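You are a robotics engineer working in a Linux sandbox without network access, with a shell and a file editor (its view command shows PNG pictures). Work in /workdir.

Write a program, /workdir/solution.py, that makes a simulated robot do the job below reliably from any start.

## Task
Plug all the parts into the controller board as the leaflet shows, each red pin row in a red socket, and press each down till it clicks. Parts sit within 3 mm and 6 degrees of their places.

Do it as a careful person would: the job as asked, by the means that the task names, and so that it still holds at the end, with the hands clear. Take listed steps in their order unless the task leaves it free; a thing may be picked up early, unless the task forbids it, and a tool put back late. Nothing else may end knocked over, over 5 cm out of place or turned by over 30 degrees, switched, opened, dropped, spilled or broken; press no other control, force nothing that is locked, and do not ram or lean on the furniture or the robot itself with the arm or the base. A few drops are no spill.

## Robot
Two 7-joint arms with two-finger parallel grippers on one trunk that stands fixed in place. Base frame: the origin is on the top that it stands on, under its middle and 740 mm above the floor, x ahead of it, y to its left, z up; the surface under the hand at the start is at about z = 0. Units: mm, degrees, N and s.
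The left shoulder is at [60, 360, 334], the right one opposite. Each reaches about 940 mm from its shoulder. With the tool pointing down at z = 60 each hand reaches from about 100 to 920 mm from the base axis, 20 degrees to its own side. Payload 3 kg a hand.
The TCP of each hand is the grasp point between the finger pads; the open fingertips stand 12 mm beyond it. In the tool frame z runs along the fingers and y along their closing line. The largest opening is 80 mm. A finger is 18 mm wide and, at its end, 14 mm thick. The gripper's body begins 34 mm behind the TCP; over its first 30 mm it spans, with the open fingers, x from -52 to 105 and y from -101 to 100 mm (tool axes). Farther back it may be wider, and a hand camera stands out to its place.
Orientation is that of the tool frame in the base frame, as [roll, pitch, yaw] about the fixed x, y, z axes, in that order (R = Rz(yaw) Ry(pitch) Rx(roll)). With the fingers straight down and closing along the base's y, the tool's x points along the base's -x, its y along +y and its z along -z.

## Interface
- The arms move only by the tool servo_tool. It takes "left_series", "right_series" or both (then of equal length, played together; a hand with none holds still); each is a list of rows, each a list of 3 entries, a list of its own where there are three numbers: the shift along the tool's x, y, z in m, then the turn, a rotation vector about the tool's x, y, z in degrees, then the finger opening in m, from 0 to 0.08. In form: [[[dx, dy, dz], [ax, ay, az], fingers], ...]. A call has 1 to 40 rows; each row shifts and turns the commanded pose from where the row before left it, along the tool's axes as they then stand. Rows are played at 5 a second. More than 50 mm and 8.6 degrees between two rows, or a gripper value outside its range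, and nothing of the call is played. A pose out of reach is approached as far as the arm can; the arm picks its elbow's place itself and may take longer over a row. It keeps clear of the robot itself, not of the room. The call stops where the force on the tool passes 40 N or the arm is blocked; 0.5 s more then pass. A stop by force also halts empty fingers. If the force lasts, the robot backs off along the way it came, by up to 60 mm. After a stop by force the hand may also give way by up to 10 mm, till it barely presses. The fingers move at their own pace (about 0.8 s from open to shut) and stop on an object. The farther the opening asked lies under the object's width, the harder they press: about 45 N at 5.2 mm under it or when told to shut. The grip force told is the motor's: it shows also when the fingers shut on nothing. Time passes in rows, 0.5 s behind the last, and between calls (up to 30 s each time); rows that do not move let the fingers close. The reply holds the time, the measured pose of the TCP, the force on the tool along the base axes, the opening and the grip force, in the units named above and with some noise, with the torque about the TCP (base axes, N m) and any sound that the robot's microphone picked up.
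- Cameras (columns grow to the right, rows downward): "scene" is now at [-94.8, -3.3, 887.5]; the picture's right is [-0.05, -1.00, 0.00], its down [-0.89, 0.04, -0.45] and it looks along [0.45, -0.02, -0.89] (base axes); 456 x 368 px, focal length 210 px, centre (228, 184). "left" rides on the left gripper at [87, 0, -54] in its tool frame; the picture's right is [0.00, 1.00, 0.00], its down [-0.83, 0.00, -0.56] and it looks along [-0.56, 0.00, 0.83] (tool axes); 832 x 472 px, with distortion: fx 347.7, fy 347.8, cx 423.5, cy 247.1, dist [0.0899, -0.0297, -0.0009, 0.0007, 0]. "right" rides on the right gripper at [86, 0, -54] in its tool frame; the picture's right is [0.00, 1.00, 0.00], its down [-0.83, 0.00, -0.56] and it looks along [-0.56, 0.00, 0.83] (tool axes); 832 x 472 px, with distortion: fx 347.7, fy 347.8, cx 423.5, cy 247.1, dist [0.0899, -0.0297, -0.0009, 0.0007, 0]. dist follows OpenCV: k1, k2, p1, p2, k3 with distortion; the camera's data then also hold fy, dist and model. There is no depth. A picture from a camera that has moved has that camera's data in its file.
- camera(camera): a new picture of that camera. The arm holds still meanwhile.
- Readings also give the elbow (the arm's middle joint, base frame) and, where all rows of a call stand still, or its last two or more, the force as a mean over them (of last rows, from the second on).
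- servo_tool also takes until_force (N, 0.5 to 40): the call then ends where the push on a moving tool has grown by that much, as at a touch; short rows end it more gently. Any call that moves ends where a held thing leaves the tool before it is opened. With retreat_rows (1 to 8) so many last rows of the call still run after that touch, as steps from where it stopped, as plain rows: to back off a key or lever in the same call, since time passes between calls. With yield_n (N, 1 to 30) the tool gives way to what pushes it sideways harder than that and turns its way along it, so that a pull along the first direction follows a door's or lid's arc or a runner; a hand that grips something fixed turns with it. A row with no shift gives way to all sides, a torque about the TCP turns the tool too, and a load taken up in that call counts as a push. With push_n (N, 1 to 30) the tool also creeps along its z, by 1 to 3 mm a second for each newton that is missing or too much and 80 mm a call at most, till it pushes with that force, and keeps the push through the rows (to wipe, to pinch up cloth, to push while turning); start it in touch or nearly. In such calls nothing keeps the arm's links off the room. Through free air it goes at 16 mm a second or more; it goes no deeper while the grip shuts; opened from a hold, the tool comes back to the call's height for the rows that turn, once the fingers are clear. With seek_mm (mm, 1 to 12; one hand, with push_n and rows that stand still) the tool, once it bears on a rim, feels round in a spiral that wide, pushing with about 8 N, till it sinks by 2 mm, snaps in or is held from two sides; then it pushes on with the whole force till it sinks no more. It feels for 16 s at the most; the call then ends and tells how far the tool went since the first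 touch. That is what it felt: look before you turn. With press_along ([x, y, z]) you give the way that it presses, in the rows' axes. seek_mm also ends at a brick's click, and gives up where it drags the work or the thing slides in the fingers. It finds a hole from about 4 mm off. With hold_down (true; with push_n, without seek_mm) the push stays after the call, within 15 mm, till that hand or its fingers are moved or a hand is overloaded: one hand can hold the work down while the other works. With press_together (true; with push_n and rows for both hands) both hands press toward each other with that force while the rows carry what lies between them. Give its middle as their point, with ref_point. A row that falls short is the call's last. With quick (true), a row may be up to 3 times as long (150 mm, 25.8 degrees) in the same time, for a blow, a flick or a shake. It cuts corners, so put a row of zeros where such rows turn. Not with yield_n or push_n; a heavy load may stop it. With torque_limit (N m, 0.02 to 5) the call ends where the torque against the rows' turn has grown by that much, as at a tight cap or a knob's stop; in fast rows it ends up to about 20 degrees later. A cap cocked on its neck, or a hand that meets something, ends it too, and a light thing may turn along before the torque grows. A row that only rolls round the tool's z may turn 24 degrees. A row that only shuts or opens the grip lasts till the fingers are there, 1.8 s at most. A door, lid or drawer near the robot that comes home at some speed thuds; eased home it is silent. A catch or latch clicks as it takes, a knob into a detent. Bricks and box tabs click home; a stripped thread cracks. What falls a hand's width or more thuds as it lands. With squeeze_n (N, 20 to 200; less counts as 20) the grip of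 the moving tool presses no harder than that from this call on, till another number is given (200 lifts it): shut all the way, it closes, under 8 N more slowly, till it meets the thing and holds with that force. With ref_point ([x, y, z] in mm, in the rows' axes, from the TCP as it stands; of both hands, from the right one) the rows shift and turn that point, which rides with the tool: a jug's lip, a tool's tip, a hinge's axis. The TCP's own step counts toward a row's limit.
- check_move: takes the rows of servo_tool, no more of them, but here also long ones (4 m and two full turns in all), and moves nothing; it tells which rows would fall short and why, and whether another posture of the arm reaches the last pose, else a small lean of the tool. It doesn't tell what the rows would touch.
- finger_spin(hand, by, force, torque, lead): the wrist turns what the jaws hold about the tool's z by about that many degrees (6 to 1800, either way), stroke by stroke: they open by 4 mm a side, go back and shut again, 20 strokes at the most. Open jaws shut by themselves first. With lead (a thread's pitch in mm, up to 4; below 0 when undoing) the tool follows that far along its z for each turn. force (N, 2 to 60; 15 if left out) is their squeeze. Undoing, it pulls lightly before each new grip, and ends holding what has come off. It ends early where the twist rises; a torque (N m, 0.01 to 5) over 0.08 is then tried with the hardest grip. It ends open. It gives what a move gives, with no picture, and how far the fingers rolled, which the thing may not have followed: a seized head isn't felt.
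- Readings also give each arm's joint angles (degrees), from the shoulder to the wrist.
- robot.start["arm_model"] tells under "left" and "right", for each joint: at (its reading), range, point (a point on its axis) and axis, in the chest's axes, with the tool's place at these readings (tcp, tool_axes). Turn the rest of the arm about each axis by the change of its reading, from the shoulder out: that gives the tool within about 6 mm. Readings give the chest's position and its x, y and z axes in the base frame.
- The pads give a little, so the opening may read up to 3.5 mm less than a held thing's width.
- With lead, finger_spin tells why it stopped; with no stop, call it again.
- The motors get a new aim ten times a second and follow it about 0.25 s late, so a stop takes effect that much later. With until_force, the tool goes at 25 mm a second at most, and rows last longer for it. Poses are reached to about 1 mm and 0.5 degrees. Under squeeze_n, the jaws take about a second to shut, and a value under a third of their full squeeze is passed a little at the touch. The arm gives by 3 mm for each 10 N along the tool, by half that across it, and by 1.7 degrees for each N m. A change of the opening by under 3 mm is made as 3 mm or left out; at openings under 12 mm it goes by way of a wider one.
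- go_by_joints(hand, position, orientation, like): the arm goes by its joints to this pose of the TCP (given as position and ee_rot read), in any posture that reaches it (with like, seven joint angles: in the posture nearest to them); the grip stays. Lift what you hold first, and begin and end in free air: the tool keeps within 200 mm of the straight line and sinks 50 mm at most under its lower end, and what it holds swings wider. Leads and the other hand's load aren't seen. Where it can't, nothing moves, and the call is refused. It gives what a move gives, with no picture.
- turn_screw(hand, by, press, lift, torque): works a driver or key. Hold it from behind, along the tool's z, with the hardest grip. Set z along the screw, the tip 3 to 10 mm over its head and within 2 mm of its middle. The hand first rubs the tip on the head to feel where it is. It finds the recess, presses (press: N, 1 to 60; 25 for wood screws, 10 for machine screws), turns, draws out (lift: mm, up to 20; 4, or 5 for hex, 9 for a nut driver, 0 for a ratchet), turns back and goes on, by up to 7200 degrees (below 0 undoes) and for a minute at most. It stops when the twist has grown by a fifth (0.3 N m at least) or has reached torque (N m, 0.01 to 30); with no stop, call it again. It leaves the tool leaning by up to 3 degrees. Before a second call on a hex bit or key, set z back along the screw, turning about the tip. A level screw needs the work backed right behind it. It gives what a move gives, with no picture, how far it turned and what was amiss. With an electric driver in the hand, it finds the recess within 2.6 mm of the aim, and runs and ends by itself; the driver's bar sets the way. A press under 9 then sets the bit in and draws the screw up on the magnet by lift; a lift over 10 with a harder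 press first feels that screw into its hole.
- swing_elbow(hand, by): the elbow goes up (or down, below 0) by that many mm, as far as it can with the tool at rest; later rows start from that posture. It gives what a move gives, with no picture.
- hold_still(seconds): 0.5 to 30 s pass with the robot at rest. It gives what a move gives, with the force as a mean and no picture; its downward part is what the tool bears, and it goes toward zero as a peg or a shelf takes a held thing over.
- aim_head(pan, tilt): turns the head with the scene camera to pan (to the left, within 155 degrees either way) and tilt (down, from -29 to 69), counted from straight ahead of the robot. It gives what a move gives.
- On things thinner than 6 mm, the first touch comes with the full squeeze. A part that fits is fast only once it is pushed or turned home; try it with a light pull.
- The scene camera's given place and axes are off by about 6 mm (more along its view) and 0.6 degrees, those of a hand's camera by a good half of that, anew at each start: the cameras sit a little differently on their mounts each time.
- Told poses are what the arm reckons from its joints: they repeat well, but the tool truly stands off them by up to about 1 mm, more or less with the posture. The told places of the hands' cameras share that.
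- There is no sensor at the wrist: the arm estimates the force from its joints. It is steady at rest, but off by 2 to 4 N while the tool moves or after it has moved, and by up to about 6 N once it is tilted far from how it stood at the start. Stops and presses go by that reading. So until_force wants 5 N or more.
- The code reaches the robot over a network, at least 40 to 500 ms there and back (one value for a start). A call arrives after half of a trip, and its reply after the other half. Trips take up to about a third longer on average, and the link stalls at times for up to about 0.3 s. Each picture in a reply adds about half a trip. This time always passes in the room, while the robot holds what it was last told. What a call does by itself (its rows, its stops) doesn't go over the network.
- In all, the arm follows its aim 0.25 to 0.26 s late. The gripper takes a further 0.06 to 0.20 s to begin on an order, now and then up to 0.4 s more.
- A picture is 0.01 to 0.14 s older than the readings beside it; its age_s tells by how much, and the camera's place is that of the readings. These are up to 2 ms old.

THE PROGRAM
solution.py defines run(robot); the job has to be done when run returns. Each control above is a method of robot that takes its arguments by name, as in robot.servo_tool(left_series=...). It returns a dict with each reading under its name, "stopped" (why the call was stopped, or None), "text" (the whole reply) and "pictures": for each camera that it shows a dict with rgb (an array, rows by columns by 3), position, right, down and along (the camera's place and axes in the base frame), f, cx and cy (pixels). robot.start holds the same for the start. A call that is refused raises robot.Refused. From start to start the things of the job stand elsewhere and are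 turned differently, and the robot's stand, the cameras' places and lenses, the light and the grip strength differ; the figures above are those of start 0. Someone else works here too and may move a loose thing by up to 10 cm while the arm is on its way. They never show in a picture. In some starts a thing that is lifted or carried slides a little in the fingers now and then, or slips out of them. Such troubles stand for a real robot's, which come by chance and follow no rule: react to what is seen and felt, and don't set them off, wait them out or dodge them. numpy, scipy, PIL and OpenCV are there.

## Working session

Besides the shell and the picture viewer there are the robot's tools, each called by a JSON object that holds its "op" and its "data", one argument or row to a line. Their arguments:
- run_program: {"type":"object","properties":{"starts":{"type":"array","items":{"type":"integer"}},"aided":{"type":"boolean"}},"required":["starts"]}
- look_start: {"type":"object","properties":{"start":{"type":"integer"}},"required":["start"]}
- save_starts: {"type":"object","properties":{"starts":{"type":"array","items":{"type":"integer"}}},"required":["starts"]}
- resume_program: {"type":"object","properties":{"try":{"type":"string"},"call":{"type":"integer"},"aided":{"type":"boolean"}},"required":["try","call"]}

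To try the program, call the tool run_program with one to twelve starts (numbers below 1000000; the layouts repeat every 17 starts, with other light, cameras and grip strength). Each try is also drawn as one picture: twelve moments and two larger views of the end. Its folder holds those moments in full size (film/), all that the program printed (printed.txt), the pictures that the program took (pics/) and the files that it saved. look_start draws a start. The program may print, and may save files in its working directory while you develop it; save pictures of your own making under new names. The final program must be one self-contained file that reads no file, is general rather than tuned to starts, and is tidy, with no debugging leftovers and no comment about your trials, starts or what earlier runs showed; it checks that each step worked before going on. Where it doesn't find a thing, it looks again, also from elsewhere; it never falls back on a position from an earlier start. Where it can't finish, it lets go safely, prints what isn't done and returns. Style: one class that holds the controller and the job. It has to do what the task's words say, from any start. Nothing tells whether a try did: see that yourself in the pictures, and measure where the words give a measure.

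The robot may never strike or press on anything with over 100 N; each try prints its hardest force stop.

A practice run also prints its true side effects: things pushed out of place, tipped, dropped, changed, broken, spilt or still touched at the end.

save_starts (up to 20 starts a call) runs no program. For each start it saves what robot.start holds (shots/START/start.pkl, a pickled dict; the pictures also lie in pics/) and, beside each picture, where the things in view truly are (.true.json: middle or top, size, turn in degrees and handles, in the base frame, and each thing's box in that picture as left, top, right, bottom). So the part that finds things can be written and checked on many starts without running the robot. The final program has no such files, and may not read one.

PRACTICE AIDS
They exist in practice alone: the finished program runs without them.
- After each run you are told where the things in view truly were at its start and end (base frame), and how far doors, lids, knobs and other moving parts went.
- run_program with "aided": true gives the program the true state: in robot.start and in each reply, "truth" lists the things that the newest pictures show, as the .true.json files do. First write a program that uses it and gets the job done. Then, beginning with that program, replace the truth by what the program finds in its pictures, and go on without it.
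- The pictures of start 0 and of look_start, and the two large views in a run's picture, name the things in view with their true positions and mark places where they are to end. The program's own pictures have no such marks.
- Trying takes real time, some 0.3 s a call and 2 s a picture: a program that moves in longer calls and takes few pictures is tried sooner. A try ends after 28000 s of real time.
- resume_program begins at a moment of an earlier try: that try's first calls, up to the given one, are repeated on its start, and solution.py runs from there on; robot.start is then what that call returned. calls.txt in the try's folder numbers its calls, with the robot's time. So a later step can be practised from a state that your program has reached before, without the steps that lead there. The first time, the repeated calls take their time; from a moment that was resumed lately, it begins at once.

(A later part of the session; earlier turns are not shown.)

```bash
cd /workdir && cat src/a_head.py src/b_geom.py src/c_colours.py
```

```text
"""Plugs the parts of a controller kit into its board, in the order of the leaflet.

The hand cameras find the board and the parts by drawing box models of them into the pictures.
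Each part is picked up as it lies, passed to the other hand if it has to be turned, lined up with
its socket by sight and pressed down until it clicks. Lengths are in mm and angles in degrees.
"""
import re
from contextlib import suppress
from functools import cache

import cv2
import numpy as np
from scipy.ndimage import gaussian_filter
from scipy.optimize import least_squares
from scipy.sparse.csgraph import dijkstra
from scipy.spatial import ConvexHull
from scipy.spatial.transform import Rotation


class Record:
    """A bundle of named values."""

    def __init__(self, **values):
        vars(self).update(values)


class Setback(Exception):
    """A step did not work out."""


def need(condition, trouble):
    if not condition:
        raise Setback(trouble)
# ---------------------------------------------------------------------------------------------
# Geometry. Poses are 4 x 4 matrices in mm. A box is a 5 x 3 array: its axes, middle, half sizes.
# ---------------------------------------------------------------------------------------------
UP = np.array([0, 0, 1.0])


def unit(v):
    return v / np.maximum(np.linalg.norm(v, axis=-1, keepdims=True), 1e-9)


def turn(axis, degrees):
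    """Rotation matrices about 'x', 'y', 'z' or a vector, for any array of angles."""
    axis = np.eye(3)["xyz".index(axis)] if isinstance(axis, str) else unit(np.asarray(axis, float))
    a = np.radians(degrees)[..., None, None]
    k = np.cross(np.eye(3), axis)
    return np.eye(3) + np.sin(a) * k + (1 - np.cos(a)) * (k @ k)


def pose(rot=np.eye(3), at=(0, 0, 0)):
    rot, at = np.asarray(rot, float), np.asarray(at, float)
    out = np.zeros(np.broadcast_shapes(rot.shape[:-2], at.shape[:-1]) + (4, 4))
    out[..., :3, :3], out[..., :3, 3], out[..., 3, 3] = rot, at, 1
    return out


def shift(x=0.0, y=0.0, z=0.0):
    return pose(at=np.stack(np.broadcast_arrays(x, y, z), -1))


def inverse(T):
    return np.linalg.inv(T)


def carry(T, points):
    return np.asarray(points, float) @ np.swapaxes(T[..., :3, :3], -1, -2) + (
        T[:3, 3] if T.ndim == 2 else T[..., None, :3, 3])


def twist(six):
    """The pose made of a shift and a rotation vector (radians)."""
    six = np.asarray(six, float)
    return pose(Rotation.from_rotvec(six[..., 3:]).as_matrix(), six[..., :3])


def untwist(T):
    return np.concatenate([T[..., :3, 3], Rotation.from_matrix(T[..., :3, :3]).as_rotvec()], -1)


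def upright(T):
    """The upright pose nearest to T."""
    return pose(turn("z", np.degrees(np.arctan2(T[1, 0], T[0, 0]))), T[:3, 3])


def apart(A, B):
    """Distance (mm) and angle (degrees) between poses."""
    trace = (A[..., :3, :3] * B[..., :3, :3]).sum((-1, -2))
    return (np.linalg.norm(A[..., :3, 3] - B[..., :3, 3], axis=-1),
            np.degrees(np.arccos(np.clip((trace - 1) / 2, -1, 1))))


def angle(a, b):
    return np.degrees(np.arccos(np.clip((unit(a) * unit(b)).sum(-1), -1, 1)))


def angle_about(axis, a, b):
    return np.degrees(np.arctan2((np.cross(a, b) * axis).sum(-1), (a * b).sum(-1)))


def grid(*axes):
    return np.stack(np.meshgrid(*axes, indexing="ij"), -1).reshape(-1, len(axes)).astype(float)


def sphere_points(n):
    z = 1 - (2 * np.arange(n) + 1) / n
    a = np.arange(n) * np.pi * (3 - 5 ** 0.5)
    return np.stack([np.sqrt(1 - z * z) * np.cos(a), np.sqrt(1 - z * z) * np.sin(a), z], -1)


def facing(directions):
    """Rotations whose z axes are the given directions."""
    z = unit(directions)
    x = unit(np.cross(np.where(np.abs(z[..., 1:2]) < 0.9, [0, 1.0, 0], [1.0, 0, 0]), z))
    return np.stack([x, np.cross(z, x), z], -1)


def box(middle, size, rot=np.eye(3)):
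    return np.vstack([rot.T, middle, np.divide(size, 2)])


def placed(T, boxes):
    """Boxes (n, 5, 3) carried by poses (..., 4, 4)."""
    out = boxes[..., :4, :] @ np.swapaxes(T[..., None, :3, :3], -1, -2)
    out[..., 3, :] += T[..., None, :3, 3]
    return np.concatenate([out, np.broadcast_to(boxes[..., 4:, :], out.shape[:-2] + (1, 3))], -2)


def corners(boxes):
    signs = grid((-1, 1), (-1, 1), (-1, 1))
    return boxes[..., 3:4, :] + (signs * boxes[..., 4:, :]) @ boxes[..., :3, :]


def point_gaps(points, boxes):
    """Signed distance from points (..., p, 3) to boxes (..., n, 5, 3): (..., p, n)."""
    offset = points[..., None, :, :] - boxes[..., 3:4, :]
    d = np.abs(offset @ np.swapaxes(boxes[..., :3, :], -1, -2)) - boxes[..., 4:, :]
    return np.swapaxes(np.linalg.norm(np.maximum(d, 0), axis=-1) + np.minimum(d.max(-1), 0), -1, -2)


def box_gaps(A, B, far=30.0):
    """For each box of A (..., m, 5, 3) its gap to the nearest of B (..., n, 5, 3), up to `far`."""
    near = point_gaps(A[..., 3, :], B) - np.linalg.norm(A[..., 4, :], axis=-1)[..., None] < far
    out = np.full(near.shape, far)
    a = np.broadcast_to(A[..., :, None, :, :], near.shape + (5, 3))[near]
    b = np.broadcast_to(B[..., None, :, :, :], near.shape + (5, 3))[near]
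    R = a[:, :3] @ np.swapaxes(b[:, :3], 1, 2)
    t, ha, hb, S = np.einsum("nij,nj->ni", a[:, :3], b[:, 3] - a[:, 3]), a[:, 4], b[:, 4], np.abs(R)
    gap = np.maximum((np.abs(t) - ha - np.einsum("nij,nj->ni", S, hb)).max(1),
                     (np.abs(np.einsum("nij,ni->nj", R, t)) - hb - np.einsum("nij,ni->nj", S, ha)).max(1))
    close = gap < far
    R, t, ha, hb, S = R[close], t[close, :, None], ha[close, :, None], hb[close, None], S[close]
    i, j = [1, 2, 0], [2, 0, 1]
    edge = (np.abs(t[:, j] * R[:, i] - t[:, i] * R[:, j]) - ha[:, i] * S[:, j] - ha[:, j] * S[:, i]
            - hb[:, :, i] * S[:, :, j] - hb[:, :, j] * S[:, :, i])
    edge = np.where(S < 0.999, edge / np.sqrt(np.maximum(1 - R * R, 1e-6)), -np.inf)
    gap[close] = np.maximum(gap[close], edge.max((1, 2), initial=-np.inf))
    out[near] = np.minimum(gap, far)
    return out.min(-1, initial=far)


def first_hit(origins, rays, boxes):
    """How far along each ray (..., 3) the first box lies, in lengths of the ray, and which it is."""
    o = np.einsum("nij,...nj->...ni", boxes[:, :3], origins[..., None, :] - boxes[:, 3])
    d = np.einsum("nij,...j->...ni", boxes[:, :3], rays) + 1e-9
    t1, t2 = (-boxes[:, 4] - o) / d, (boxes[:, 4] - o) / d
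    enter, leave = np.minimum(t1, t2).max(-1), np.maximum(t1, t2).min(-1)
    t = np.where((enter < leave) & (leave > 0), enter, np.inf)
    return t.min(-1), t.argmin(-1)


# ---------------------------------------------------------------------------------------------
# The arms and hands
# ---------------------------------------------------------------------------------------------
DOWN = np.diag([-1.0, 1.0, -1.0])
LOOKING_DOWN = np.array([[0, 1.0, 0], [1, 0, 0], [0, 0, -1]])
TIP = 12.0
PALM = np.array([box((0, 0, -52), (42, 208, 36)), box((0, 0, -90), (52, 208, 42)),
                 box((-40, 0, -60), (24, 32, 36)), box((90, 0, -63), (28, 26, 26), turn("y", -34)),
                 box((52, 0, -81), (62, 10, 12), turn("y", -22)), box((0, 55, -133), (50, 76, 40))])
FINGER = np.array([box((0, 7, 3.3), (18, 14, 17.4)), box((0, 16, -13), (20, 8, 22), turn("x", 28)),
                   box((0, 19, -28), (22, 15, 13))])
PAD_COVERS = np.array([box((0, 17.5, -14), (21, 14, 20), turn("x", 28)), box((0, 0, 2), (17, 5, 13))])


def hand_boxes(opening):
    """The two pads, the four finger shanks and the hand's body, in the tool frame."""
    side = shift(y=np.asarray(opening, float) / 2)
    one, other = placed(side, FINGER), placed(pose(turn("z", 180)) @ side, FINGER)
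    palm = np.broadcast_to(PALM, one.shape[:-3] + PALM.shape)
    return np.concatenate([one[..., :1, :, :], other[..., :1, :, :], one[..., 1:, :, :],
                           other[..., 1:, :, :], palm], -3)


def read_arm(start, hand):
    """Link lengths and joint senses of an arm whose joints turn about z, y, z, y, z, y, z."""
    model = start["arm_model"][hand]
    p, axis, tool_z = np.array(model["point"]), np.array(model["axis"]), np.array(model["tool_axes"][2])
    along = np.array([axis[0, 2], 1, axis[2] @ (p[2] - p[1]), 1, axis[4] @ (p[4] - p[3]), 1, axis[6] @ tool_z])
    reach = np.array(model["tcp"]) - p[4]
    return Record(shoulder=p[0] + start["chest position"], sense=np.sign(along), range=np.array(model["range"]),
                  upper=np.linalg.norm(p[2] - p[1]), offset=np.linalg.norm(p[3] - p[2]),
                  fore=abs(axis[4] @ (p[4] - p[3])), wrist=np.linalg.norm(np.cross(reach, tool_z)),
                  tool=reach @ tool_z)


def arm_shape(arm, q):
    """For joint angles (n, 7): the tool's poses and the middles of the balls of ARM_RADII."""
    R, frames = np.eye(3), []
    for axis, a in zip("zyzyzyz", (q * arm.sense).T):
        R = R @ turn(axis, a)
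        frames.append(R)
    elbow = arm.shoulder + frames[2] @ [arm.offset, 0, arm.upper]
    wrist = elbow + frames[3] @ [-arm.offset, 0, arm.fore]
    neck = wrist + frames[5] @ [-arm.wrist, 0, 0]
    balls = ([arm.shoulder + frames[0] @ [0, y, 0] for y in (-65, 65)]
             + [arm.shoulder + frames[2] @ [0, 0, z] for z in (130, 220)]
             + [elbow + frames[3] @ [0, y, 0] for y in (-50, 50)]
             + [wrist + frames[4] @ p for p in ([0, 0, -270], [0, 0, -190], [0, 55, -100], [0, -55, -100],
                                                [0, 75, 0], [0, -75, 0], [0, 0, 0])]
             + [neck + R @ [0, 0, z] for z in (-20, 30, 70)])
    return pose(R, neck + R[..., 2] * arm.tool), np.stack(balls, -2)


ARM_RADII = np.array([65, 65, 65, 65, 62, 62, 62, 60, 45, 45, 55, 55, 60, 52, 50, 50.0])


def solve_arm(arm, tools, steps=72):
    """All postures that reach the tool poses (n, 4, 4): joint angles and the index of the pose."""
    swing = np.arange(steps)[:, None] * 2 * np.pi / steps
    x, y, z7, at = (np.repeat(tools[:, None, :3, k], steps, 1) for k in range(4))
    out = np.cos(swing) * x + np.sin(swing) * y
    reach = at - arm.tool * z7 - arm.wrist * out - arm.shoulder
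    bend = np.radians(np.arange(arm.range[3, 1], 30, -1.0))
    ahead = arm.fore + arm.upper * np.cos(bend) + arm.offset * np.sin(bend)
    aside = arm.offset * (np.cos(bend) - 1) - arm.upper * np.sin(bend)
    spans, span = np.hypot(ahead, aside), np.linalg.norm(reach, axis=-1)
    bend, ahead, aside = (np.interp(span, spans, v)[..., None] for v in (bend, ahead, aside))
    m, n = (reach * out).sum(-1, keepdims=True), (reach * z7).sum(-1, keepdims=True)
    ok = (ahead < np.hypot(m, n))[..., 0] & (span > spans[0]) & (span < spans[-1])
    index = np.nonzero(ok)[0]
    y, z7, out, reach, bend, ahead, aside, m, n = (v[ok] for v in (y, z7, out, reach, bend, ahead, aside, m, n))
    left, found = np.array([0, 1.0, 0]), []
    for side in (1, -1):
        lean = np.arctan2(n, m) + side * np.arccos(ahead / np.hypot(m, n))
        z5 = np.cos(lean) * out + np.sin(lean) * z7
        x5 = (reach - ahead * z5) / aside
        z3 = np.cos(bend) * z5 - np.sin(bend) * x5
        for flip in (1, -1):
            axes = [left, UP, flip * unit(np.cross(UP, z3)), z3, np.cross(z5, x5), z5, np.cross(out, z7), z7, y]
            found.append(np.stack([angle_about(axes[k + 1], axes[k], axes[k + 2]) for k in range(7)], -1))
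    middle = arm.range.mean(1)
    q = (np.vstack(found) * arm.sense - middle + 180) % 360 - 180 + middle
    ok = ((q > arm.range[:, 0] + 3) & (q < arm.range[:, 1] - 3)).all(1)
    return q[ok], np.tile(index, 4)[ok]


def follow(arm, q, tool):
    """The posture in which the arm ends when its tool is led in a straight line to a pose."""
    start = arm_shape(arm, q[None])[0][0]
    way = untwist(inverse(start) @ tool)
    steps = int(max(np.linalg.norm(way[:3]) / 15, np.linalg.norm(way[3:]) / 0.08)) + 1
    scale, path = np.array([1, 1, 1, 300, 300, 300]), []
    for share in np.minimum(np.arange(1, steps + 3) / steps, 1):
        T = arm_shape(arm, q + np.vstack([np.zeros(7), 0.1 * np.eye(7)]))[0]
        errors = untwist(inverse(T[0]) @ np.concatenate([T[1:], (start @ twist(way * share))[None]])) * scale
        J = errors[:7].T / 0.1
        q = q + J.T @ np.linalg.solve(J @ J.T + 0.01 * np.eye(6), errors[7])
        q = np.clip(q, arm.range[:, 0] + 1, arm.range[:, 1] - 1)
        path.append(q)
    miss = apart(arm_shape(arm, q[None])[0][0], tool)
    return np.array(path) if miss[0] < 1 and miss[1] < 0.5 else None


def awkwardness(arm, q):
    """What a posture costs, in seconds of travel that are worth spending to avoid it."""
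    room = np.minimum(q - arm.range[:, 0], arm.range[:, 1] - q)
    margin = np.array([25, 25, 25, 14, 25, 22, 20])
    return (6 * (np.maximum(0, 1 - room / margin) ** 2).sum(-1) + (q[..., 2] / 55) ** 2
            + (q[..., 0] / 85) ** 4 + (q[..., 4] / 130) ** 2 + (np.maximum(0, 55 - q[..., 3]) / 15) ** 2
            + np.maximum(0, 8 - q[..., 5]) / 5)


# ---------------------------------------------------------------------------------------------
# Colours, and the things of the job as sets of coloured boxes
# ---------------------------------------------------------------------------------------------
# Red, green and blue in even light; gloss; spread of the shading and of the tint; share of side faces
COLOURS = dict(
    table=(190, 169, 134, 0.06, 0.08, 0.007, 0.05), mat=(92, 129, 168, 0.06, 0.08, 0.007, 0.07),
    foam=(207, 162, 171, 0.07, 0.08, 0.007, 0.07), pcb=(27, 104, 61, 0.26, 0.12, 0.024, 0.12),
    ply=(178, 165, 125, 0.17, 0.1, 0.01, 0.15), green=(75, 169, 100, 0.26, 0.15, 0.022, 0.33),
    red=(196, 47, 35, 0.29, 0.12, 0.065, 0.5), blue=(54, 124, 230, 0.28, 0.12, 0.018, 0.33),
    navy=(59, 96, 171, 0.34, 0.13, 0.018, 0.4), purple=(118, 82, 162, 0.29, 0.12, 0.025, 0.4),
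    yellow=(222, 189, 53, 0.29, 0.14, 0.016, 0.2), gold=(172, 130, 73, 0.38, 0.15, 0.07, 0.35),
    black=(54, 55, 55, 0.19, 0.2, 0.042, 0.25), slate=(121, 125, 129, 0.26, 0.13, 0.013, 0.4),
    metal=(172, 179, 185, 0.42, 0.24, 0.016, 0.25), white=(238, 236, 233, 0.25, 0.13, 0.01, 0.55),
    mauve=(90, 76, 87, 0.06, 0.2, 0.045, 0))
COLOUR = {name: k for k, name in enumerate([*COLOURS, "any", "foreign"])}
ANY = COLOUR["any"]
FLANKS = np.array([COLOUR[dict(mat="slate", foam="mauve").get(name, name)] for name in COLOUR])
PAINTS = np.array(list(COLOURS.values()), np.float32)[:, :3] / 255
TONE_BINS = (90, 72, 28)
TONE_STEP = np.array([0.03, 0.03, 0.15], np.float32)


def tone_bins(rgb):
    """Each pixel's cell in a table over two measures of tint and one of brightness."""
    grey = np.maximum(rgb.mean(-1, keepdims=True), 0)
    tint = rgb @ np.array([[0.7071, 0.4082], [-0.7071, 0.4082], [0, -0.8165]], np.float32) / (grey + 0.04)
    cells = (np.concatenate([tint + 1.2, np.log(grey + 0.02) + 3.6], -1) / TONE_STEP).astype(int)
    return np.ravel_multi_index(np.moveaxis(cells, -1, 0), TONE_BINS, mode="clip")


@cache
def likeness_table():
    """How likely each colour is to show each tone: with glare, in shade, or tinted by the ground."""
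    random, count, rows = np.random.default_rng(0), 200000, []
    for paint, (*_, gloss, shading, stray, sides) in zip(PAINTS, COLOURS.values()):
        side, ground = random.random((count, 1)) < sides, PAINTS[random.integers(0, 4, count)]
        tint = (ground / ground.mean(1, keepdims=True)) ** (side * random.random((count, 1)) * (len(rows) > 2))
        light = np.exp(shading * random.laplace(size=(count, 1)) - side * random.random((count, 1))
                       + stray * random.laplace(size=(count, 3)))
        rgb = (paint ** 2.2 + gloss ** 2.2 * random.exponential(size=(count, 1)) ** 1.5) ** (1 / 2.2) * light * tint
        counts = np.bincount(tone_bins(rgb), minlength=np.prod(TONE_BINS)).reshape(TONE_BINS)
        rows.append(gaussian_filter(counts / (count * TONE_STEP.prod()), 0.5 + 8 * stray).ravel())
    return np.log(np.array(rows + [np.max(rows, 0) / 2, np.ones_like(rows[0])]) + 0.005).astype(np.float32)


# Heights over the table
MAT, FOAM, PCB, SEAT, SHAFT = 10.0, 19.0, 23.6, 32.0, 43.4


def row(count, pitch=2.54):
    return (np.arange(count) - (count - 1) / 2) * pitch


def shaped(boxes, colour=ANY, group=None):
    points = corners(boxes).reshape(-1, 3)
    palette, tint = np.unique(np.broadcast_to(colour, len(boxes)), return_inverse=True)
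    return Record(boxes=boxes, colour=palette[tint], palette=palette, tint=tint, glimpses={},
                  group=np.arange(len(boxes)) if group is None else group,
                  middle=(points.min(0) + points.max(0)) / 2, size=np.ptp(points, axis=0))


def shape_of(*pieces):
    """Each piece: colour, (length, width) or a diameter, the x's and y's of its copies, bottom, top."""
    boxes, colour, group = [], [], []
    for k, (name, size, xs, ys, bottom, top) in enumerate(pieces):
        turns = np.arange(0, 180, 22.5 if size > 10 else 45) if np.isscalar(size) else [0]
        if np.isscalar(size):
            size = size * np.array([np.cos(np.pi / 2 / len(turns)), np.sin(np.pi / 2 / len(turns))])
        for x, y, a in grid(np.atleast_1d(xs), np.atleast_1d(ys), turns):
            boxes.append(box((x, y, (bottom + top) / 2), (*size, top - bottom), turn("z", a)))
            colour.append(COLOUR[name])
            group.append(k)
    return shaped(np.array(boxes), np.array(colour), np.array(group))


def blocks(*pieces):
    return shape_of(*[("any", *piece) for piece in pieces]).boxes


def joined(*shapes):
    """One shape made of (pose, shape) pairs."""
    first = np.cumsum([0] + [shape.group.max() + 1 for _, shape in shapes])
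    return shaped(np.vstack([placed(T, shape.boxes) for T, shape in shapes]),
                  np.concatenate([shape.colour for _, shape in shapes]),
                  np.concatenate([shape.group + k for (_, shape), k in zip(shapes, first)]))


def swollen(boxes, mm):
    return boxes + np.array([0, 0, 0, 0, mm])[:, None]


def pin_rows(count, red, black, pieces):
    """The pieces of a red and a black row with their middles at the given places, as pieces(...) makes them."""
    out = []
    for colour, (x, y) in (("red", red), ("black", black)):
        if red[1] == black[1]:
            out += pieces(colour, lambda across, more: (across, count * 2.54 + more), x, y, x, y + row(count))
        else:
            out += pieces(colour, lambda across, more: (count * 2.54 + more, across), x, y, x + row(count), y)
    return out


def header(colour, size, x, y, xs, ys):
    stripe = [("red", size(2.9, 0), x, y, 3.6, 4.35)] * (colour == "red")
    return [(colour, size(2.54, 0), x, y, 0, 2.6), ("gold", (0.8, 0.8), xs, ys, -5.8, 4.7), *stripe]


def socket_strip(colour, size, x, y, xs, ys):
    return [(colour, size(5.4, 2.8), x, y, PCB, SEAT), ("black", (2, 2), xs, ys, SEAT - 1, SEAT + 0.02)]


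def socket_block(colour, inner, size, slot, xs, ys):
    return [(colour, size, xs, ys, PCB, SEAT - 0.1), (inner, slot, xs, ys, SEAT - 1, SEAT - 0.08)]


def finger_pads(opening):
    return shape_of(*[piece for side in (-1, 1) for piece in (
        ("black", (18.2, 8.35), -0.2, side * (opening / 2 + 4.9), -5.45, 9.0),
        ("metal", (18.1, 5.1), -0.2, side * (opening / 2 + 11.65), -5.45, 9.3))])


def part_kind(name, symmetry, body, pins, *pieces):
    """A kind of part, about the middle of the face that comes to lie on its socket; pins point down."""
    return Record(name=name, shape=shape_of(*pieces), hull=blocks(*body, *pins), solid=len(blocks(*body)),
                  pins=bool(pins), entry=-pins[-1][3] if pins else SHAFT - SEAT, rests=None, faces=None,
                  twins=pose(turn("z", np.arange(0, 360, 360 / symmetry))))


def fuse_kind(colour):
    return part_kind(colour + " fuse", 2, [((4.4, 18.4), 0, 0, 0, 10.2), ((5.5, 19), 0, 0, 10.2, 12.4)],
                     [((0.8, 14.4), 0, 0, -6.5, 0)], (colour, (3.7, 18.2), 0, 0, 0, 10.2),
                     (colour, (5.1, 18.8), 0, 0, 10.2, 12.4), ("metal", (0.7, 5), 0, row(2, 9.2), -6.5, 0))


def plug_kind(name, poles):
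    return part_kind(name, 2, [((5 * poles, 13), 0, 0, 0, 13.3)], [((5 * poles - 2, 5.8), 0, 0, -7, 0)],
                     ("green", (5 * poles - 0.1, 12.7), 0, 0, 0, 12.7), ("green", (5 * poles - 2, 5.6), 0, 0, -7, 0),
                     ("black", (3, 12.8), row(poles, 5), 0, 2.8, 6.8), ("metal", 3.6, row(poles, 5), 0, 12, 13.5))


DRIVER = part_kind(
    "stepper driver", 1, [((15.3, 20.4), 0, 0, 0, 4.3), ((9.2, 12), 0, 0, 4.3, 16.2)],
    [((0.8, 18.6), row(2, 12.7), 0, -6, 0)],
    ("purple", (15.1, 20.4), 0, 0, 2.6, 4.2), *pin_rows(8, (-6.35, 0), (6.35, 0), header),
    ("metal", (9.4, 12), 0, 0, 4.7, 7.4), ("metal", (1.4, 12), row(4, 2.67), 0, 7.4, 16.2))
CARD = part_kind(
    "card reader", 1, [((26, 24), 0, 0, 2.5, 4.2), ((25.4, 20.4), 0, 0, 0, 2.5), ((16, 16), 0, 0, 4.2, 6.5)],
    [((0.8, 18.6), row(2, 22.86), 0, -6, 0)],
    ("yellow", (26, 23.9), 0, 0, 2.6, 4.2), *pin_rows(8, (-11.43, 0), (11.43, 0), header),
    ("metal", (15.9, 16), 0, 0, 4.2, 6.5), ("black", (11, 7), 0, -8, 4.5, 6.2))
PROCESSOR = part_kind(
    "processor", 1, [((44, 18), 0, 0, 2.5, 4.2), ((38.2, 17.8), 0, 0, 0, 2.5), ((41, 11), 1.4, 0, 4.2, 7.5)],
    [((36.4, 0.8), 0, row(2, 15.24), -6, 0)],
    ("navy", (44.1, 17.9), 0, 0, 2.6, 4.2), *pin_rows(15, (0, 7.62), (0, -7.62), header),
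    ("metal", (18, 11), -10, 0, 4.2, 7.3), ("black", (6.4, 6.4), 4.9, 0, 4.2, 5.1),
    ("metal", (9, 7.8), 17.3, 0, 4.2, 7.5))
DISPLAY = part_kind(
    "display", 1, [((80, 36), 0, 0, 2.5, 4.2), ((65.2, 26), 0, 0, 4.2, 11.6)],
    [((2.6, 20.4), row(2, 74), 0, 0, 2.5), ((0.8, 18.6), row(2, 74), 0, -6, 0)],
    ("pcb", (79.9, 36), 0, 0, 2.6, 4.2), *pin_rows(8, (-37, 0), (37, 0), header),
    ("black", (66.3, 25.8), 0, 0, 4.2, 11.55), ("blue", (58.8, 16.2), 0, 0, 10.6, 11.6))
RELAY = part_kind(
    "relay", 2, [((26, 26), 0, 0, 0, 25)], [((0.8, 17.2), row(2, 16), 0, -7, 0)],
    ("slate", (25.6, 25.6), 0, 0, 0, 25.1), ("metal", (0.8, 5.2), row(2, 16), row(2, 11.8), -7.2, 0),
    ("metal", (17.2, 2.6), 0, 0, 24, 25.12))
RED_FUSE, BLUE_FUSE = fuse_kind("red"), fuse_kind("blue")
SHORT_PLUG, LONG_PLUG = plug_kind("short terminal plug", 3), plug_kind("long terminal plug", 6)
KNOB = part_kind("knob", 90, [((19.4, 19.4), 0, 0, 0, 16)], [],
                 ("white", 19.4, 0, 0, 0, 16.1), ("black", 6.5, 0, 0, -0.02, 1))
KINDS = (DISPLAY, RELAY, CARD, PROCESSOR, LONG_PLUG, SHORT_PLUG, DRIVER, KNOB, RED_FUSE, BLUE_FUSE)

# The places on the board, in the order of the leaflet's steps
STEPS = [*[(DRIVER, x, 44) for x in (-80, -45, -10, 25)], (CARD, -14, 5), (PROCESSOR, -68, 5), (DISPLAY, -50, -39),
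         (RELAY, 76, 44), (BLUE_FUSE, 50, 5), (RED_FUSE, 22, 5), (SHORT_PLUG, 84, 5), (SHORT_PLUG, 84, -42),
         (LONG_PLUG, 48, -42), (KNOB, 10, -42)]
BOARD = shape_of(
    ("ply", (220, 148), 0, 0, MAT, 16.2), ("pcb", (204, 132), 0, 0, PCB - 1.6, PCB),
    *[piece for x, y, half in [*[(x, y, 6.35) for _, x, y in STEPS[:4]], (-14, 5, 11.43), (-50, -39, 37)]
      for piece in pin_rows(8, (x - half, y), (x + half, y), socket_strip)],
    *pin_rows(15, (-68, 12.62), (-68, -2.62), socket_strip),
    *socket_block("black", "black", (6.9, 22.8), (3.5, 19.8), 76 + row(2, 16), 44),
    *socket_block("red", "black", (7.5, 20.8), (2.8, 16.5), 22, 5),
    *socket_block("blue", "black", (7.5, 20.8), (2.8, 16.5), 50, 5),
    *socket_block("green", "pcb", (19.4, 12.2), (14.8, 7.6), 84, (5, -42)),
    *socket_block("green", "pcb", (34.6, 12.2), (30, 7.6), 48, -42),
    ("metal", (11.7, 11.7), 10, -42, PCB, 31.6), ("metal", 5.9, 10, -42, 31.6, SHAFT))
SOCKETS = shaped(BOARD.boxes[2:], BOARD.colour[2:], BOARD.group[2:])
BOARD_HULL = np.vstack([blocks(((204, 132), 0, 0, MAT, PCB)), BOARD.boxes[BOARD.boxes[:, 4, 2] > 3]])
TRAY = shape_of(("mat", (610, 250), 0, 0, 0, MAT), ("foam", (137, 220), row(2, 445), 0, MAT, FOAM),
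                ("metal", (132, 5), 0, row(2, 157), MAT, 16), ("metal", (5, 90), row(2, 229), 0, MAT, 16))
TABLE = shape_of(("table", (4000, 4000), 0, 0, -400, 0))
LEAFLET = joined((pose(turn("x", -27)), shape_of(("white", (420, 4), 0, 2, 0, 297))))
LEAFLET_FOOT = joined((pose(turn("x", -27)), shape_of(("foreign", (420, 1), 0, 0.5, 0, 40))),
                      (np.eye(4), shape_of(("table", (470, 22), 0, -11, -1, 0),
                                           ("table", (25, 18), row(2, 445), 9, -1, 0))))
NOTHING = shape_of(("any", (1, 1), 0, 0, -2001, -2000))
UNKNOWN_ROOM = blocks(((4000, 4000), 0, 0, -400, 290))
FENCES = blocks(((3000, 100), 0, 550, 0, 1200), ((100, 3000), -840, 0, 0, 1200))
```

```bash
cd /workdir && cat src/d_vision.py
```

```text
# ---------------------------------------------------------------------------------------------
# Seeing: a shape is drawn as a camera would see it and moved until drawing and picture agree
# ---------------------------------------------------------------------------------------------
def told_pose(picture):
    u, _, v = np.linalg.svd(np.array([picture["right"], picture["down"], picture["along"]]).T)
    return pose(u @ v, picture["position"])


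def read_lens(picture):
    """A camera's matrix, its distortion and the ray of each of its pixels."""
    height, width = picture["rgb"].shape[:2]
    K = np.array([[picture["f"], 0, picture["cx"]], [0, picture.get("fy", picture["f"]), picture["cy"]], [0, 0, 1]])
    dist = np.array(picture.get("dist", np.zeros(5)), float)
    flat = cv2.undistortPointsIter(grid(range(height), range(width))[:, None, ::-1].copy(), K, dist, None, None,
                                   (cv2.TERM_CRITERIA_COUNT, 20, 0)).reshape(height, width, 2)
    return Record(K=K, dist=dist, size=np.array([width, height]), light=np.zeros(3, np.float32),
                  rays=np.dstack([flat, np.ones((height, width))]).astype(np.float32))


def project(view, points):
    """Pixels (..., 2) of points in the base frame."""
    local = (points - view.pose[:3, 3].astype(points.dtype)) @ view.pose[:3, :3].astype(points.dtype)
    depth = np.maximum(local[..., 2], 1)
    x, y = local[..., 0] / depth, local[..., 1] / depth
    (k1, k2, p1, p2, k3), K = view.lens.dist.tolist(), view.lens.K.tolist()
    r = np.minimum(x * x + y * y, 2.2)
    radial = 1 + r * (k1 + r * (k2 + r * k3))
    return np.stack([(x * radial + 2 * p1 * x * y + p2 * (r + 2 * x * x)) * K[0][0] + K[0][2],
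                     (y * radial + p1 * (r + 2 * y * y) + 2 * p2 * x * y) * K[1][1] + K[1][2]], -1)


def blur(image, sigma):
    return cv2.GaussianBlur(image, (0, 0), sigma, borderType=cv2.BORDER_REPLICATE) if sigma else image


def spread(image, weight, sigma):
    """The image's local mean over the weighted pixels."""
    return (blur(image * weight[..., None], sigma) + 1e-4 * image) / (blur(weight, sigma) + 1e-4)[..., None]


def patch_of(view, low, high, scale, around, fine):
    """A piece of a picture, with `fine` rays to a pixel's side and the known things `around` drawn into it."""
    j, i = np.meshgrid(*(np.arange(n * fine, dtype=np.float32) for n in high - low))
    slant = lambda k: ((k % fine + 0.5) / fine - 0.5) / fine
    u, v = (j + 0.5) / fine - 0.5 + slant(i), (i + 0.5) / fine - 0.5 - slant(j)
    rays = cv2.remap(view.lens.rays, u + int(low[0]), v + int(low[1]), cv2.INTER_LINEAR,
                     borderMode=cv2.BORDER_REPLICATE)
    window = np.s_[low[1]:high[1], low[0]:high[0]]
    patch = Record(view=view, low=low, fine=fine, window=window, image=view.image[window], rays=rays,
                   scale=scale, tones=None, layers={})
    around = joined((np.eye(4), around), (np.eye(4), view.robot))
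    patch.hidden, face = draw(patch, around.boxes)
    colours = np.where(face >= 0, around.colour[face // 3], ANY)
    patch.expected = np.where(face % 3 == 2, colours, FLANKS[colours])
    return patch


def whole_picture(view, around):
    return patch_of(view, np.zeros(2, int), view.lens.size, view.lens.K[0, 0] / view.pose[2, 3], around, 1)


def cut(view, points, border, around, fine=2):
    """The piece of a picture that shows some points and a border (mm) round them, or None."""
    points = points.reshape(-1, 3)
    pixels = project(view, points)
    scale = view.lens.K[0, 0] / max((points.mean(0) - view.pose[:3, 3]) @ view.pose[:3, 2], 50)
    border = 4 + border * scale
    low = np.maximum(pixels.min(0) - border, 0).astype(int)
    high = np.minimum(pixels.max(0) + border + 1, view.lens.size).astype(int)
    return None if (high - low < 8).any() else patch_of(view, low, high, scale, around, fine)


def cuts(views, points, border, around, fine=2):
    return [patch for patch in (cut(view, points, border, around, fine) for view in views) if patch]


def draw(patch, boxes):
    """The depth along each ray and the face that it meets: 3 x the box's index + the axis, or -1."""
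    view, shape = patch.view, patch.rays.shape[:2]
    depth, face = np.full(shape, np.inf, np.float32), np.full(shape, -1, np.int32)
    points = corners(boxes)
    ahead = (points - view.pose[:3, 3]) @ view.pose[:3, 2]
    pixels = (project(view, points) - patch.low + 0.5) * patch.fine
    pad = 2 + 0.03 * np.ptp(pixels, axis=1).max(-1, keepdims=True) + 1e4 * (ahead.min(1, keepdims=True) < 5)
    low, high = (np.clip(p, 0, shape[::-1]).astype(int) for p in (pixels.min(1) - pad, pixels.max(1) + pad))
    axes = (boxes[:, :3] @ view.pose[:3, :3]).astype(np.float32)
    eye = np.einsum("nij,nj->ni", boxes[:, :3], view.pose[:3, 3] - boxes[:, 3]).astype(np.float32)
    half = boxes[:, 4].astype(np.float32)
    for k in np.nonzero((high > low).all(1) & (ahead.max(1) > 5))[0]:
        window = np.s_[low[k, 1]:high[k, 1], low[k, 0]:high[k, 0]]
        rays = patch.rays[window]
        slope = 1 / (axes[k] @ rays.reshape(-1, 3).T + np.float32(1e-9)).reshape((3,) + rays.shape[:2])
        middle, reach = -eye[k, :, None, None] * slope, half[k, :, None, None] * np.abs(slope)
        enter = middle - reach
        t = enter.max(0)
        hit = (t < (middle + reach).min(0)) & (t < depth[window]) & (t > 5)
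        np.copyto(depth[window], t, where=hit)
        np.copyto(face[window], 3 * k + (enter[1] == t) + 2 * ((enter[2] == t) & (enter[1] != t)), where=hit)
    return depth, face


def paint(patch, shape, T):
    """Draw a shape with each kind of face in the colour that the picture shows there."""
    size, fine = patch.image.shape[1::-1], patch.fine
    shrink = lambda a: cv2.resize(a.astype(np.float32), size, interpolation=cv2.INTER_AREA)
    grow = lambda a: cv2.resize(a, None, fx=fine, fy=fine, interpolation=cv2.INTER_NEAREST)
    depth, face = draw(patch, placed(T, shape.boxes))
    covered = (patch.hidden < depth - 1) & (face >= 0)
    label = np.where((face >= 0) & ~covered, shape.group[face // 3] * 3 + face % 3 + 1, 0)
    cover = shrink(label > 0)
    behind = spread(patch.image, (blur(cover, 1.0) < 0.1).astype(np.float32), 2.0)
    count, flat = np.maximum(np.bincount(label.ravel()), 1), label.ravel()
    colours, drawn = np.zeros((len(count), 3), np.float32), 0
    for _ in range(3):
        miss = grow(patch.image - drawn).reshape(-1, 3)
        colours += np.stack([np.bincount(flat, c) for c in miss.T], -1) / count[:, None]
        colours[0] = 0
        drawn = blur(shrink(colours.take(label, 0)) + behind * (1 - cover)[..., None], 0.8)
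    front = shrink(cv2.erode(np.where(label > 0, depth, 1e4), np.ones((4 * fine + 1,) * 2, np.uint8)))
    foreign = np.where(patch.expected == ANY, patch.hidden, np.inf)
    near = foreign.reshape(size[1], fine, size[0], fine).min((1, 3)) < front
    usable = (front < 2e3) & (blur(near.astype(np.float32) * (front < 2e3), 1.0) < 0.05)
    return Record(drawn=drawn, front=front, usable=usable, cover=cover, label=label, face=face, colours=colours)


def pull(patch, shape, T, smear):
    """The normal equations for a small move of the shape in its own frame."""
    view, art = patch.view, paint(patch, shape, T)
    drawn, use = blur(art.drawn, smear), art.usable
    miss = blur(patch.image, smear) - drawn
    miss -= spread(miss, use.astype(np.float32), 3 + 2 * smear)
    slope = np.stack(np.gradient(drawn, axis=(1, 0)), -1)[use]
    rays, front = view.lens.rays[patch.window][use], art.front[use][:, None]
    to_camera = inverse(view.pose) @ T
    points = carry(inverse(to_camera), rays * front)
    flow = np.stack([to_camera[k, :3] - rays[:, k:k + 1] * to_camera[2, :3] for k in (0, 1)], 1)
    flow *= view.lens.K[0, 0] / front[..., None]
    J = slope @ np.concatenate([flow, np.cross(points[:, None], flow)], -1)
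    miss = miss[use]
    tolerance = 0.02 + 0.6 * np.linalg.norm(slope, axis=(1, 2))
    weight = 1 / (tolerance ** 2 + (miss ** 2).sum(1))
    weighted = (J * weight[:, None, None]).reshape(-1, 6)
    return weighted.T @ J.reshape(-1, 6), -weighted.T @ miss.ravel()


def align(shape, patches, T, mm, degrees, axes=np.eye(3), smears=(1, 0.5, 0.5, 0, 0), expected=None):
    """Refine a shape's pose by its edges; mm and degrees tell how far off the expected pose may be."""
    expected = T if expected is None else expected
    into = axes.T @ expected[:3, :3]
    A = np.block([[into, -into @ np.cross(np.eye(3), shape.middle)], [np.zeros((3, 3)), into]])
    A = A * (5 / np.r_[np.broadcast_to(mm, 3), np.radians(np.broadcast_to(degrees, 3))])[:, None]
    for smear in smears:
        H, g = A.T @ A, -A.T @ A @ untwist(inverse(expected) @ T)
        for patch in patches:
            h, pulled = pull(patch, shape, T, smear)
            H, g = H + h, g + pulled
        step = 1.25 * np.linalg.solve(H, g)
        T = T @ twist(step / max(1, np.linalg.norm(step[:3]) / 2.5, np.linalg.norm(step[3:]) / 0.15))
    return T


def even_light(patch, expected):
    """The patch's picture with the light's tint and the shadows taken out, as told by the ground."""
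    plain, lens, clipped = expected <= COLOUR["foam"], patch.view.lens, patch.image > 0.97
    paints = PAINTS[expected * plain] + 0.02
    gain = np.log((patch.image + 0.02) / paints)
    gain += clipped * np.clip(gain[..., 1:2] + lens.light - lens.light[1] - gain, 0, 0.12)
    fits = plain & (np.ptp(gain - lens.light, axis=-1) < 0.35)
    usual = np.median(gain[fits], 0) if fits.sum() > 300 else lens.light
    if fits.sum() > 30000:
        lens.light = usual
    gain -= usual
    weight = (plain & (np.ptp(gain, axis=-1) < 0.15) & (np.abs(gain.mean(-1)) < 0.9)).astype(np.float32)
    small = cv2.resize(np.dstack([gain * weight[..., None], weight]), None, fx=0.25, fy=0.25,
                       interpolation=cv2.INTER_AREA)
    small = cv2.resize(blur(small, max(1, 1.5 * patch.scale)), expected.shape[::-1])
    light = np.exp(usual + small[..., :3] / (small[..., 3:] + 0.01))
    return np.maximum((patch.image + 0.02) / light, paints * clipped) - 0.02


def evidence(patch, colours, smear=0.0):
    """For each of the colours and each pixel, how much likelier that colour is than what should be there."""
    likeness = likeness_table()
    if patch.tones is None:
        expected = patch.expected[::patch.fine, ::patch.fine]
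        reach = np.ones((2 * int(0.8 * patch.scale + 1.5) + 1,) * 2, np.uint8)
        patch.tones = tone_bins(even_light(patch, expected))
        patch.usual = np.full(expected.shape, -2.3, np.float32)
        for k in np.unique(expected):
            usual = likeness[k].take(patch.tones)
            if k == COLOUR["foam"]:
                usual = np.maximum(usual, likeness[COLOUR["black"]].take(patch.tones) - 2)
            near = cv2.dilate((expected == k).astype(np.uint8), reach) > 0
            np.maximum(patch.usual, usual, out=patch.usual, where=near)
    key = (tuple(colours), smear)
    if key not in patch.layers:
        patch.layers[key] = np.array([blur(np.clip(likeness[k].take(patch.tones) - patch.usual, -3, 3),
                                           smear * patch.scale) for k in colours])
    return patch.layers[key]


WAYS = sphere_points(240)


def glimpse(shape, way):
    """Evenly spread points of a shape as it looks along one of WAYS: places, colours, area of each."""
    if way not in shape.glimpses:
        count, axes = 120 if shape.size.max() < 100 else 1200, facing(WAYS[way])
        flat = corners(shape.boxes).reshape(-1, 3) @ axes
        steps = np.arange(5 * count)[:, None] * [0.7548777, 0.5698403, 0] % 1
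        origins = (flat.min(0) + steps * np.ptp(flat, axis=0) - [0, 0, 1]) @ axes.T
        t, which = first_hit(origins, WAYS[way], shape.boxes)
        hit = np.nonzero(np.isfinite(t))[0]
        area = len(hit) / len(t) * np.ptp(flat, axis=0)[:2].prod() / count
        hit = np.resize(hit, count)
        shape.glimpses[way] = ((origins[hit] + t[hit, None] * WAYS[way]).astype(np.float32),
                               shape.tint[which[hit]], area)
    return shape.glimpses[way]


def glimpses(shape, view, T):
    """For each of the poses T, the points of the shape that the camera sees, their colours and area."""
    toward = np.einsum("ni,nij->nj", carry(T, shape.middle[None])[:, 0] - view.pose[:3, 3], T[:, :3, :3])
    ways, index = np.unique((toward @ WAYS.T).argmax(1), return_inverse=True)
    points, colours, area = (np.array(v)[index] for v in zip(*(glimpse(shape, way) for way in ways)))
    return carry(T.astype(np.float32), points), colours, area


def sighted(patch, points):
    """The rows and columns of points in a patch, and which of the points are in sight."""
    view, (height, width) = patch.view, patch.image.shape[:2]
    u, v = np.moveaxis(np.rint(project(view, points) - patch.low).astype(int), -1, 0)
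    depth = (points - view.pose[:3, 3]) @ view.pose[:3, 2]
    inside = (u >= 0) & (v >= 0) & (u < width) & (v < height) & (depth > 20)
    u, v = u * inside, v * inside
    return v, u, inside & (depth < patch.hidden[v * patch.fine, u * patch.fine] + 1.5)


def rate(shape, patches, T, smear):
    """A quick score for each of many poses: the evidence under the shape's points, times their area."""
    if len(T) > 1500:
        return np.concatenate([rate(shape, patches, some, smear) for some in np.array_split(T, len(T) // 1000 + 1)])
    scores = np.zeros(len(T))
    for patch in patches:
        view, layers = patch.view, evidence(patch, shape.palette, smear)
        points, colours, area = glimpses(shape, view, T)
        v, u, seen = sighted(patch, points)
        scores += (layers[colours, v, u] * seen).sum(1) * area
    return scores


def climb(shape, patches, T, mm, degrees, smears, axes=np.eye(3), tries=40):
    """Improve each of the poses by ever smaller random steps along and about the axes; the best come first."""
    random = np.random.default_rng(0)
    steps = np.r_[np.broadcast_to(mm, 3), np.radians(np.broadcast_to(degrees, 3))]
    for k, smear in enumerate(smears):
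        noise = random.normal(size=(len(T), tries, 6)) * steps * 0.65 ** k * (random.random((len(T), tries, 6)) < 0.6)
        noise[:, 0] = 0
        frame = pose(axes, carry(T, shape.middle[None]))
        trials = frame @ twist(noise.reshape(-1, 6)).reshape(len(T), tries, 4, 4) @ inverse(frame) @ T[:, None]
        scores = rate(shape, patches, trials.reshape(-1, 4, 4), smear).reshape(len(T), tries)
        order = np.argsort(-scores.max(1))
        T = trials[order, scores.argmax(1)[order]]
    return T


def distinct(kind, T, mm, degrees, count):
    """The first few of a part's poses that differ from all before them."""
    kept = []
    while len(T) and len(kept) < count:
        kept.append(T[0])
        off, turned = apart(T[:, None], T[0] @ kind.twins)
        T = T[((off > mm) | (turned > degrees)).all(1)]
    return np.array(kept)


def judge(shape, patches, T):
    """A pose's full score, the mean evidence on the shape, the share of it in sight, and the spill round it."""
    score = area = whole = spill = rim = 1e-6
    for patch in patches:
        layers, fine = evidence(patch, shape.palette), patch.fine
        depth, face = draw(patch, placed(T, shape.boxes))
        v, u = np.nonzero((face >= 0) & (depth < patch.hidden + 1))
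        each = 1 / (patch.scale * fine) ** 2
        score += layers[shape.tint[face[v, u] // 3], v // fine, u // fine].sum() * each
        area += len(v) * each
        _, colours, sizes = glimpses(shape, patch.view, T[None])
        whole += sizes[0] * colours.size
        away = cv2.distanceTransform((face[::fine, ::fine] < 0).astype(np.uint8), cv2.DIST_L2, 3)
        ring = (away > 1.5 + 0.7 * patch.scale) & (away < 1.5 + 3.5 * patch.scale)
        spill += np.maximum(layers[:, ring].max(0), 0).sum()
        rim += ring.sum()
    return Record(pose=T, score=score / len(patches), mean=score / area, seen=area / whole, spill=spill / rim)


def edge_match(shape, patches, T):
    """How much of the pictures' edges a drawing of the shape accounts for: in contrast times mm, and as a share."""
    strength = lambda image: np.linalg.norm(np.gradient(image, axis=(0, 1)), axis=(0, 3))
    before = after = 1e-6
    for patch in patches:
        art, image = paint(patch, shape, T), blur(patch.image, 1.3)
        before += strength(image)[art.usable].sum() / patch.scale
        after += strength(image - blur(art.drawn, 1.3))[art.usable].sum() / patch.scale
    return (before - after) / len(patches), 1 - after / before


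TURNS = (facing(sphere_points(90))[:, None] @ turn("z", np.arange(0, 360, 20))).reshape(-1, 3, 3)
HALF_TURNS = pose(np.array([np.eye(3), turn("z", 180), turn("x", 180), turn("y", 180)]))


def about(shape, T, moves):
    """The poses T with the shape moved about its own middle."""
    return (T[..., None, :, :] @ shift(*shape.middle) @ moves @ shift(*-shape.middle)).reshape(-1, 4, 4)


def middle_of(kind, T):
    return T[..., :3, :3] @ kind.shape.middle + T[..., :3, 3]


def rests(kind):
    """The poses in which a part can lie on a level floor at height 0, with its middle over the origin."""
    if kind.rests is None:
        weight = kind.hull[:, 4].prod(1) @ kind.hull[:, 3] / kind.hull[:, 4].prod(1).sum()
        faces, found = ConvexHull(corners(kind.hull).reshape(-1, 3)).equations, []
        for face in faces:
            foot = weight - (face[:3] @ weight + face[3]) * face[:3]
            if (faces[:, :3] @ foot + faces[:, 3]).max() < 0.02 and all(
                    angle(face[:3] @ kind.twins[:, :3, :3], -T[2, :3]).min() > 4 for T in found):
                rot = facing(-face[:3]).T
                found.append(pose(rot, np.r_[-(rot @ kind.shape.middle)[:2], -face[3]]))
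        kind.rests = np.array(found)
    return kind.rests


def floor_heights(points, ground):
    """The height of the ground under points (..., 2)."""
    above = np.concatenate([points, np.full(points.shape[:-1] + (1,), 100.0)], -1)
    return 100 - first_hit(above, -UP, ground)[0]


def grounded(kind, T, ground):
    """The pose raised or lowered a little, so that the part just rests on the ground."""
    points = corners(placed(T, kind.hull)).reshape(-1, 3)
    gaps = points[:, 2] - floor_heights(points[:, :2], ground)
    gap = gaps[gaps > -2.5].min(initial=9)
    return shift(z=-gap * (gap < 2.5)) @ T


LEVEL, FREE = ((6, 6, 1), (1.5, 1.5, 20)), (6, 20)


def refine(kind, patches, T, doubt, lead=0.0, expected=None):
    """Fit a part's edges. The lead is the evidence that its red row is on the side taken, not the other."""
    smears = np.array([1.8, 1.5, 1.2, 0.8, 0.5, 0.3, 0, 0]) * patches[0].scale
    found = judge(kind.shape, patches, align(kind.shape, patches, T, *doubt, smears=smears, expected=expected))
    if len(kind.twins) == 1:
        flipped = judge(kind.shape, patches, found.pose @ HALF_TURNS[1])
        lead += found.score - flipped.score
        found = found if lead >= 0 else flipped
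    found.lead, found.level = abs(lead), doubt is LEVEL
    found.edges, found.share = edge_match(kind.shape, patches, found.pose)
    return found


def alike(kind, T, before):
    """Of a part's poses that look the same, the nearest to an earlier one."""
    twins = T @ kind.twins
    return twins[apart(twins, before)[1].argmin()]


def search_level(kind, patches, spot, ground):
    """The likeliest poses of a part that lies flat near a spot, or is stuck upright into the foam."""
    shape, T = kind.shape, []
    for floor in np.unique(np.round(floor_heights(spot[:2] + grid((-9, 0, 9), (-9, 0, 9)), ground))):
        T += list(shift(z=floor) @ rests(kind)) + [shift(*-shape.middle[:2], floor)] * int(abs(floor - FOAM) < 2)
    step = shape.size.max() / 8 + 1
    moves = grid((-step, 0, step), (-step, 0, step), np.arange(0, 360, 12))
    T = (pose(turn("z", moves[:, 2]), moves * [1, 1, 0] + [*spot[:2], 0])[:, None] @ np.array(T)).reshape(-1, 4, 4)
    T = distinct(kind, T[np.argsort(-rate(shape, patches, T, 1.5))], 9, 20, 30)
    T = climb(shape, patches, T, (step, step, 0), (0, 0, 7), (1.5, 0.7, 0.7, 0.3, 0.3), tries=24)
    return [refine(kind, patches, start, LEVEL) for start in distinct(kind, T, 4, 25, 3 * min(len(kind.twins), 3))]


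def search_free(kind, patches, middles):
    """The likeliest poses, however turned, of a part whose middle lies near one of the given points."""
    shape = kind.shape
    T = (pose(TURNS, np.asarray(middles)[:, None]) @ shift(*-shape.middle)).reshape(-1, 4, 4)
    T = distinct(kind, T[np.argsort(-rate(shape, patches, T, 1.5))[:1500]], 6, 28, 24)
    T = climb(shape, patches, T, 2 + shape.size.max() / 20, 12, (1.5, 1.5, 0.7, 0.7))
    T = climb(shape, patches, about(shape, distinct(kind, T, 4, 20, 5), HALF_TURNS), 1.5, 7, (0.7, 0.7, 0.3, 0.3))
    return [refine(kind, patches, start, FREE) for start in distinct(kind, T, 3, 20, 3)]


def best_resting(kind, found, ground):
    """The best of the found poses, by the pictures and by whether the ground would carry the part so."""
    score, edges = max(one.score for one in found), max(one.edges for one in found)
    for one in found:
        gaps = box_gaps(placed(one.pose, kind.hull), ground)
        in_foam = one.pose[2, 2] > 0.98 and one.pose[2, 3] > FOAM - 2
        sunk = -gaps[:kind.solid if in_foam else None].min()
        amiss = max(0, sunk - 1.2) + max(0, gaps.min() - 1.2)
        one.worth = (0.3 * one.score / max(score, 100) + 0.7 * one.edges / max(edges, 1)
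                     - 0.05 * min(amiss, 8) - 0.05 * (not one.level) + 0.05 * in_foam)
    return max(found, key=lambda one: one.worth)


def search(kind, patches, spot, ground, guesses=()):
    """The likeliest pose of a part that lies near a spot."""
    found = search_level(kind, patches, spot, ground) + [refine(kind, patches, T, FREE) for T in guesses]
    middles = [spot, middle_of(kind, best_resting(kind, found, ground).pose) + 2 * UP]
    return best_resting(kind, found + search_free(kind, patches, middles), ground)
```

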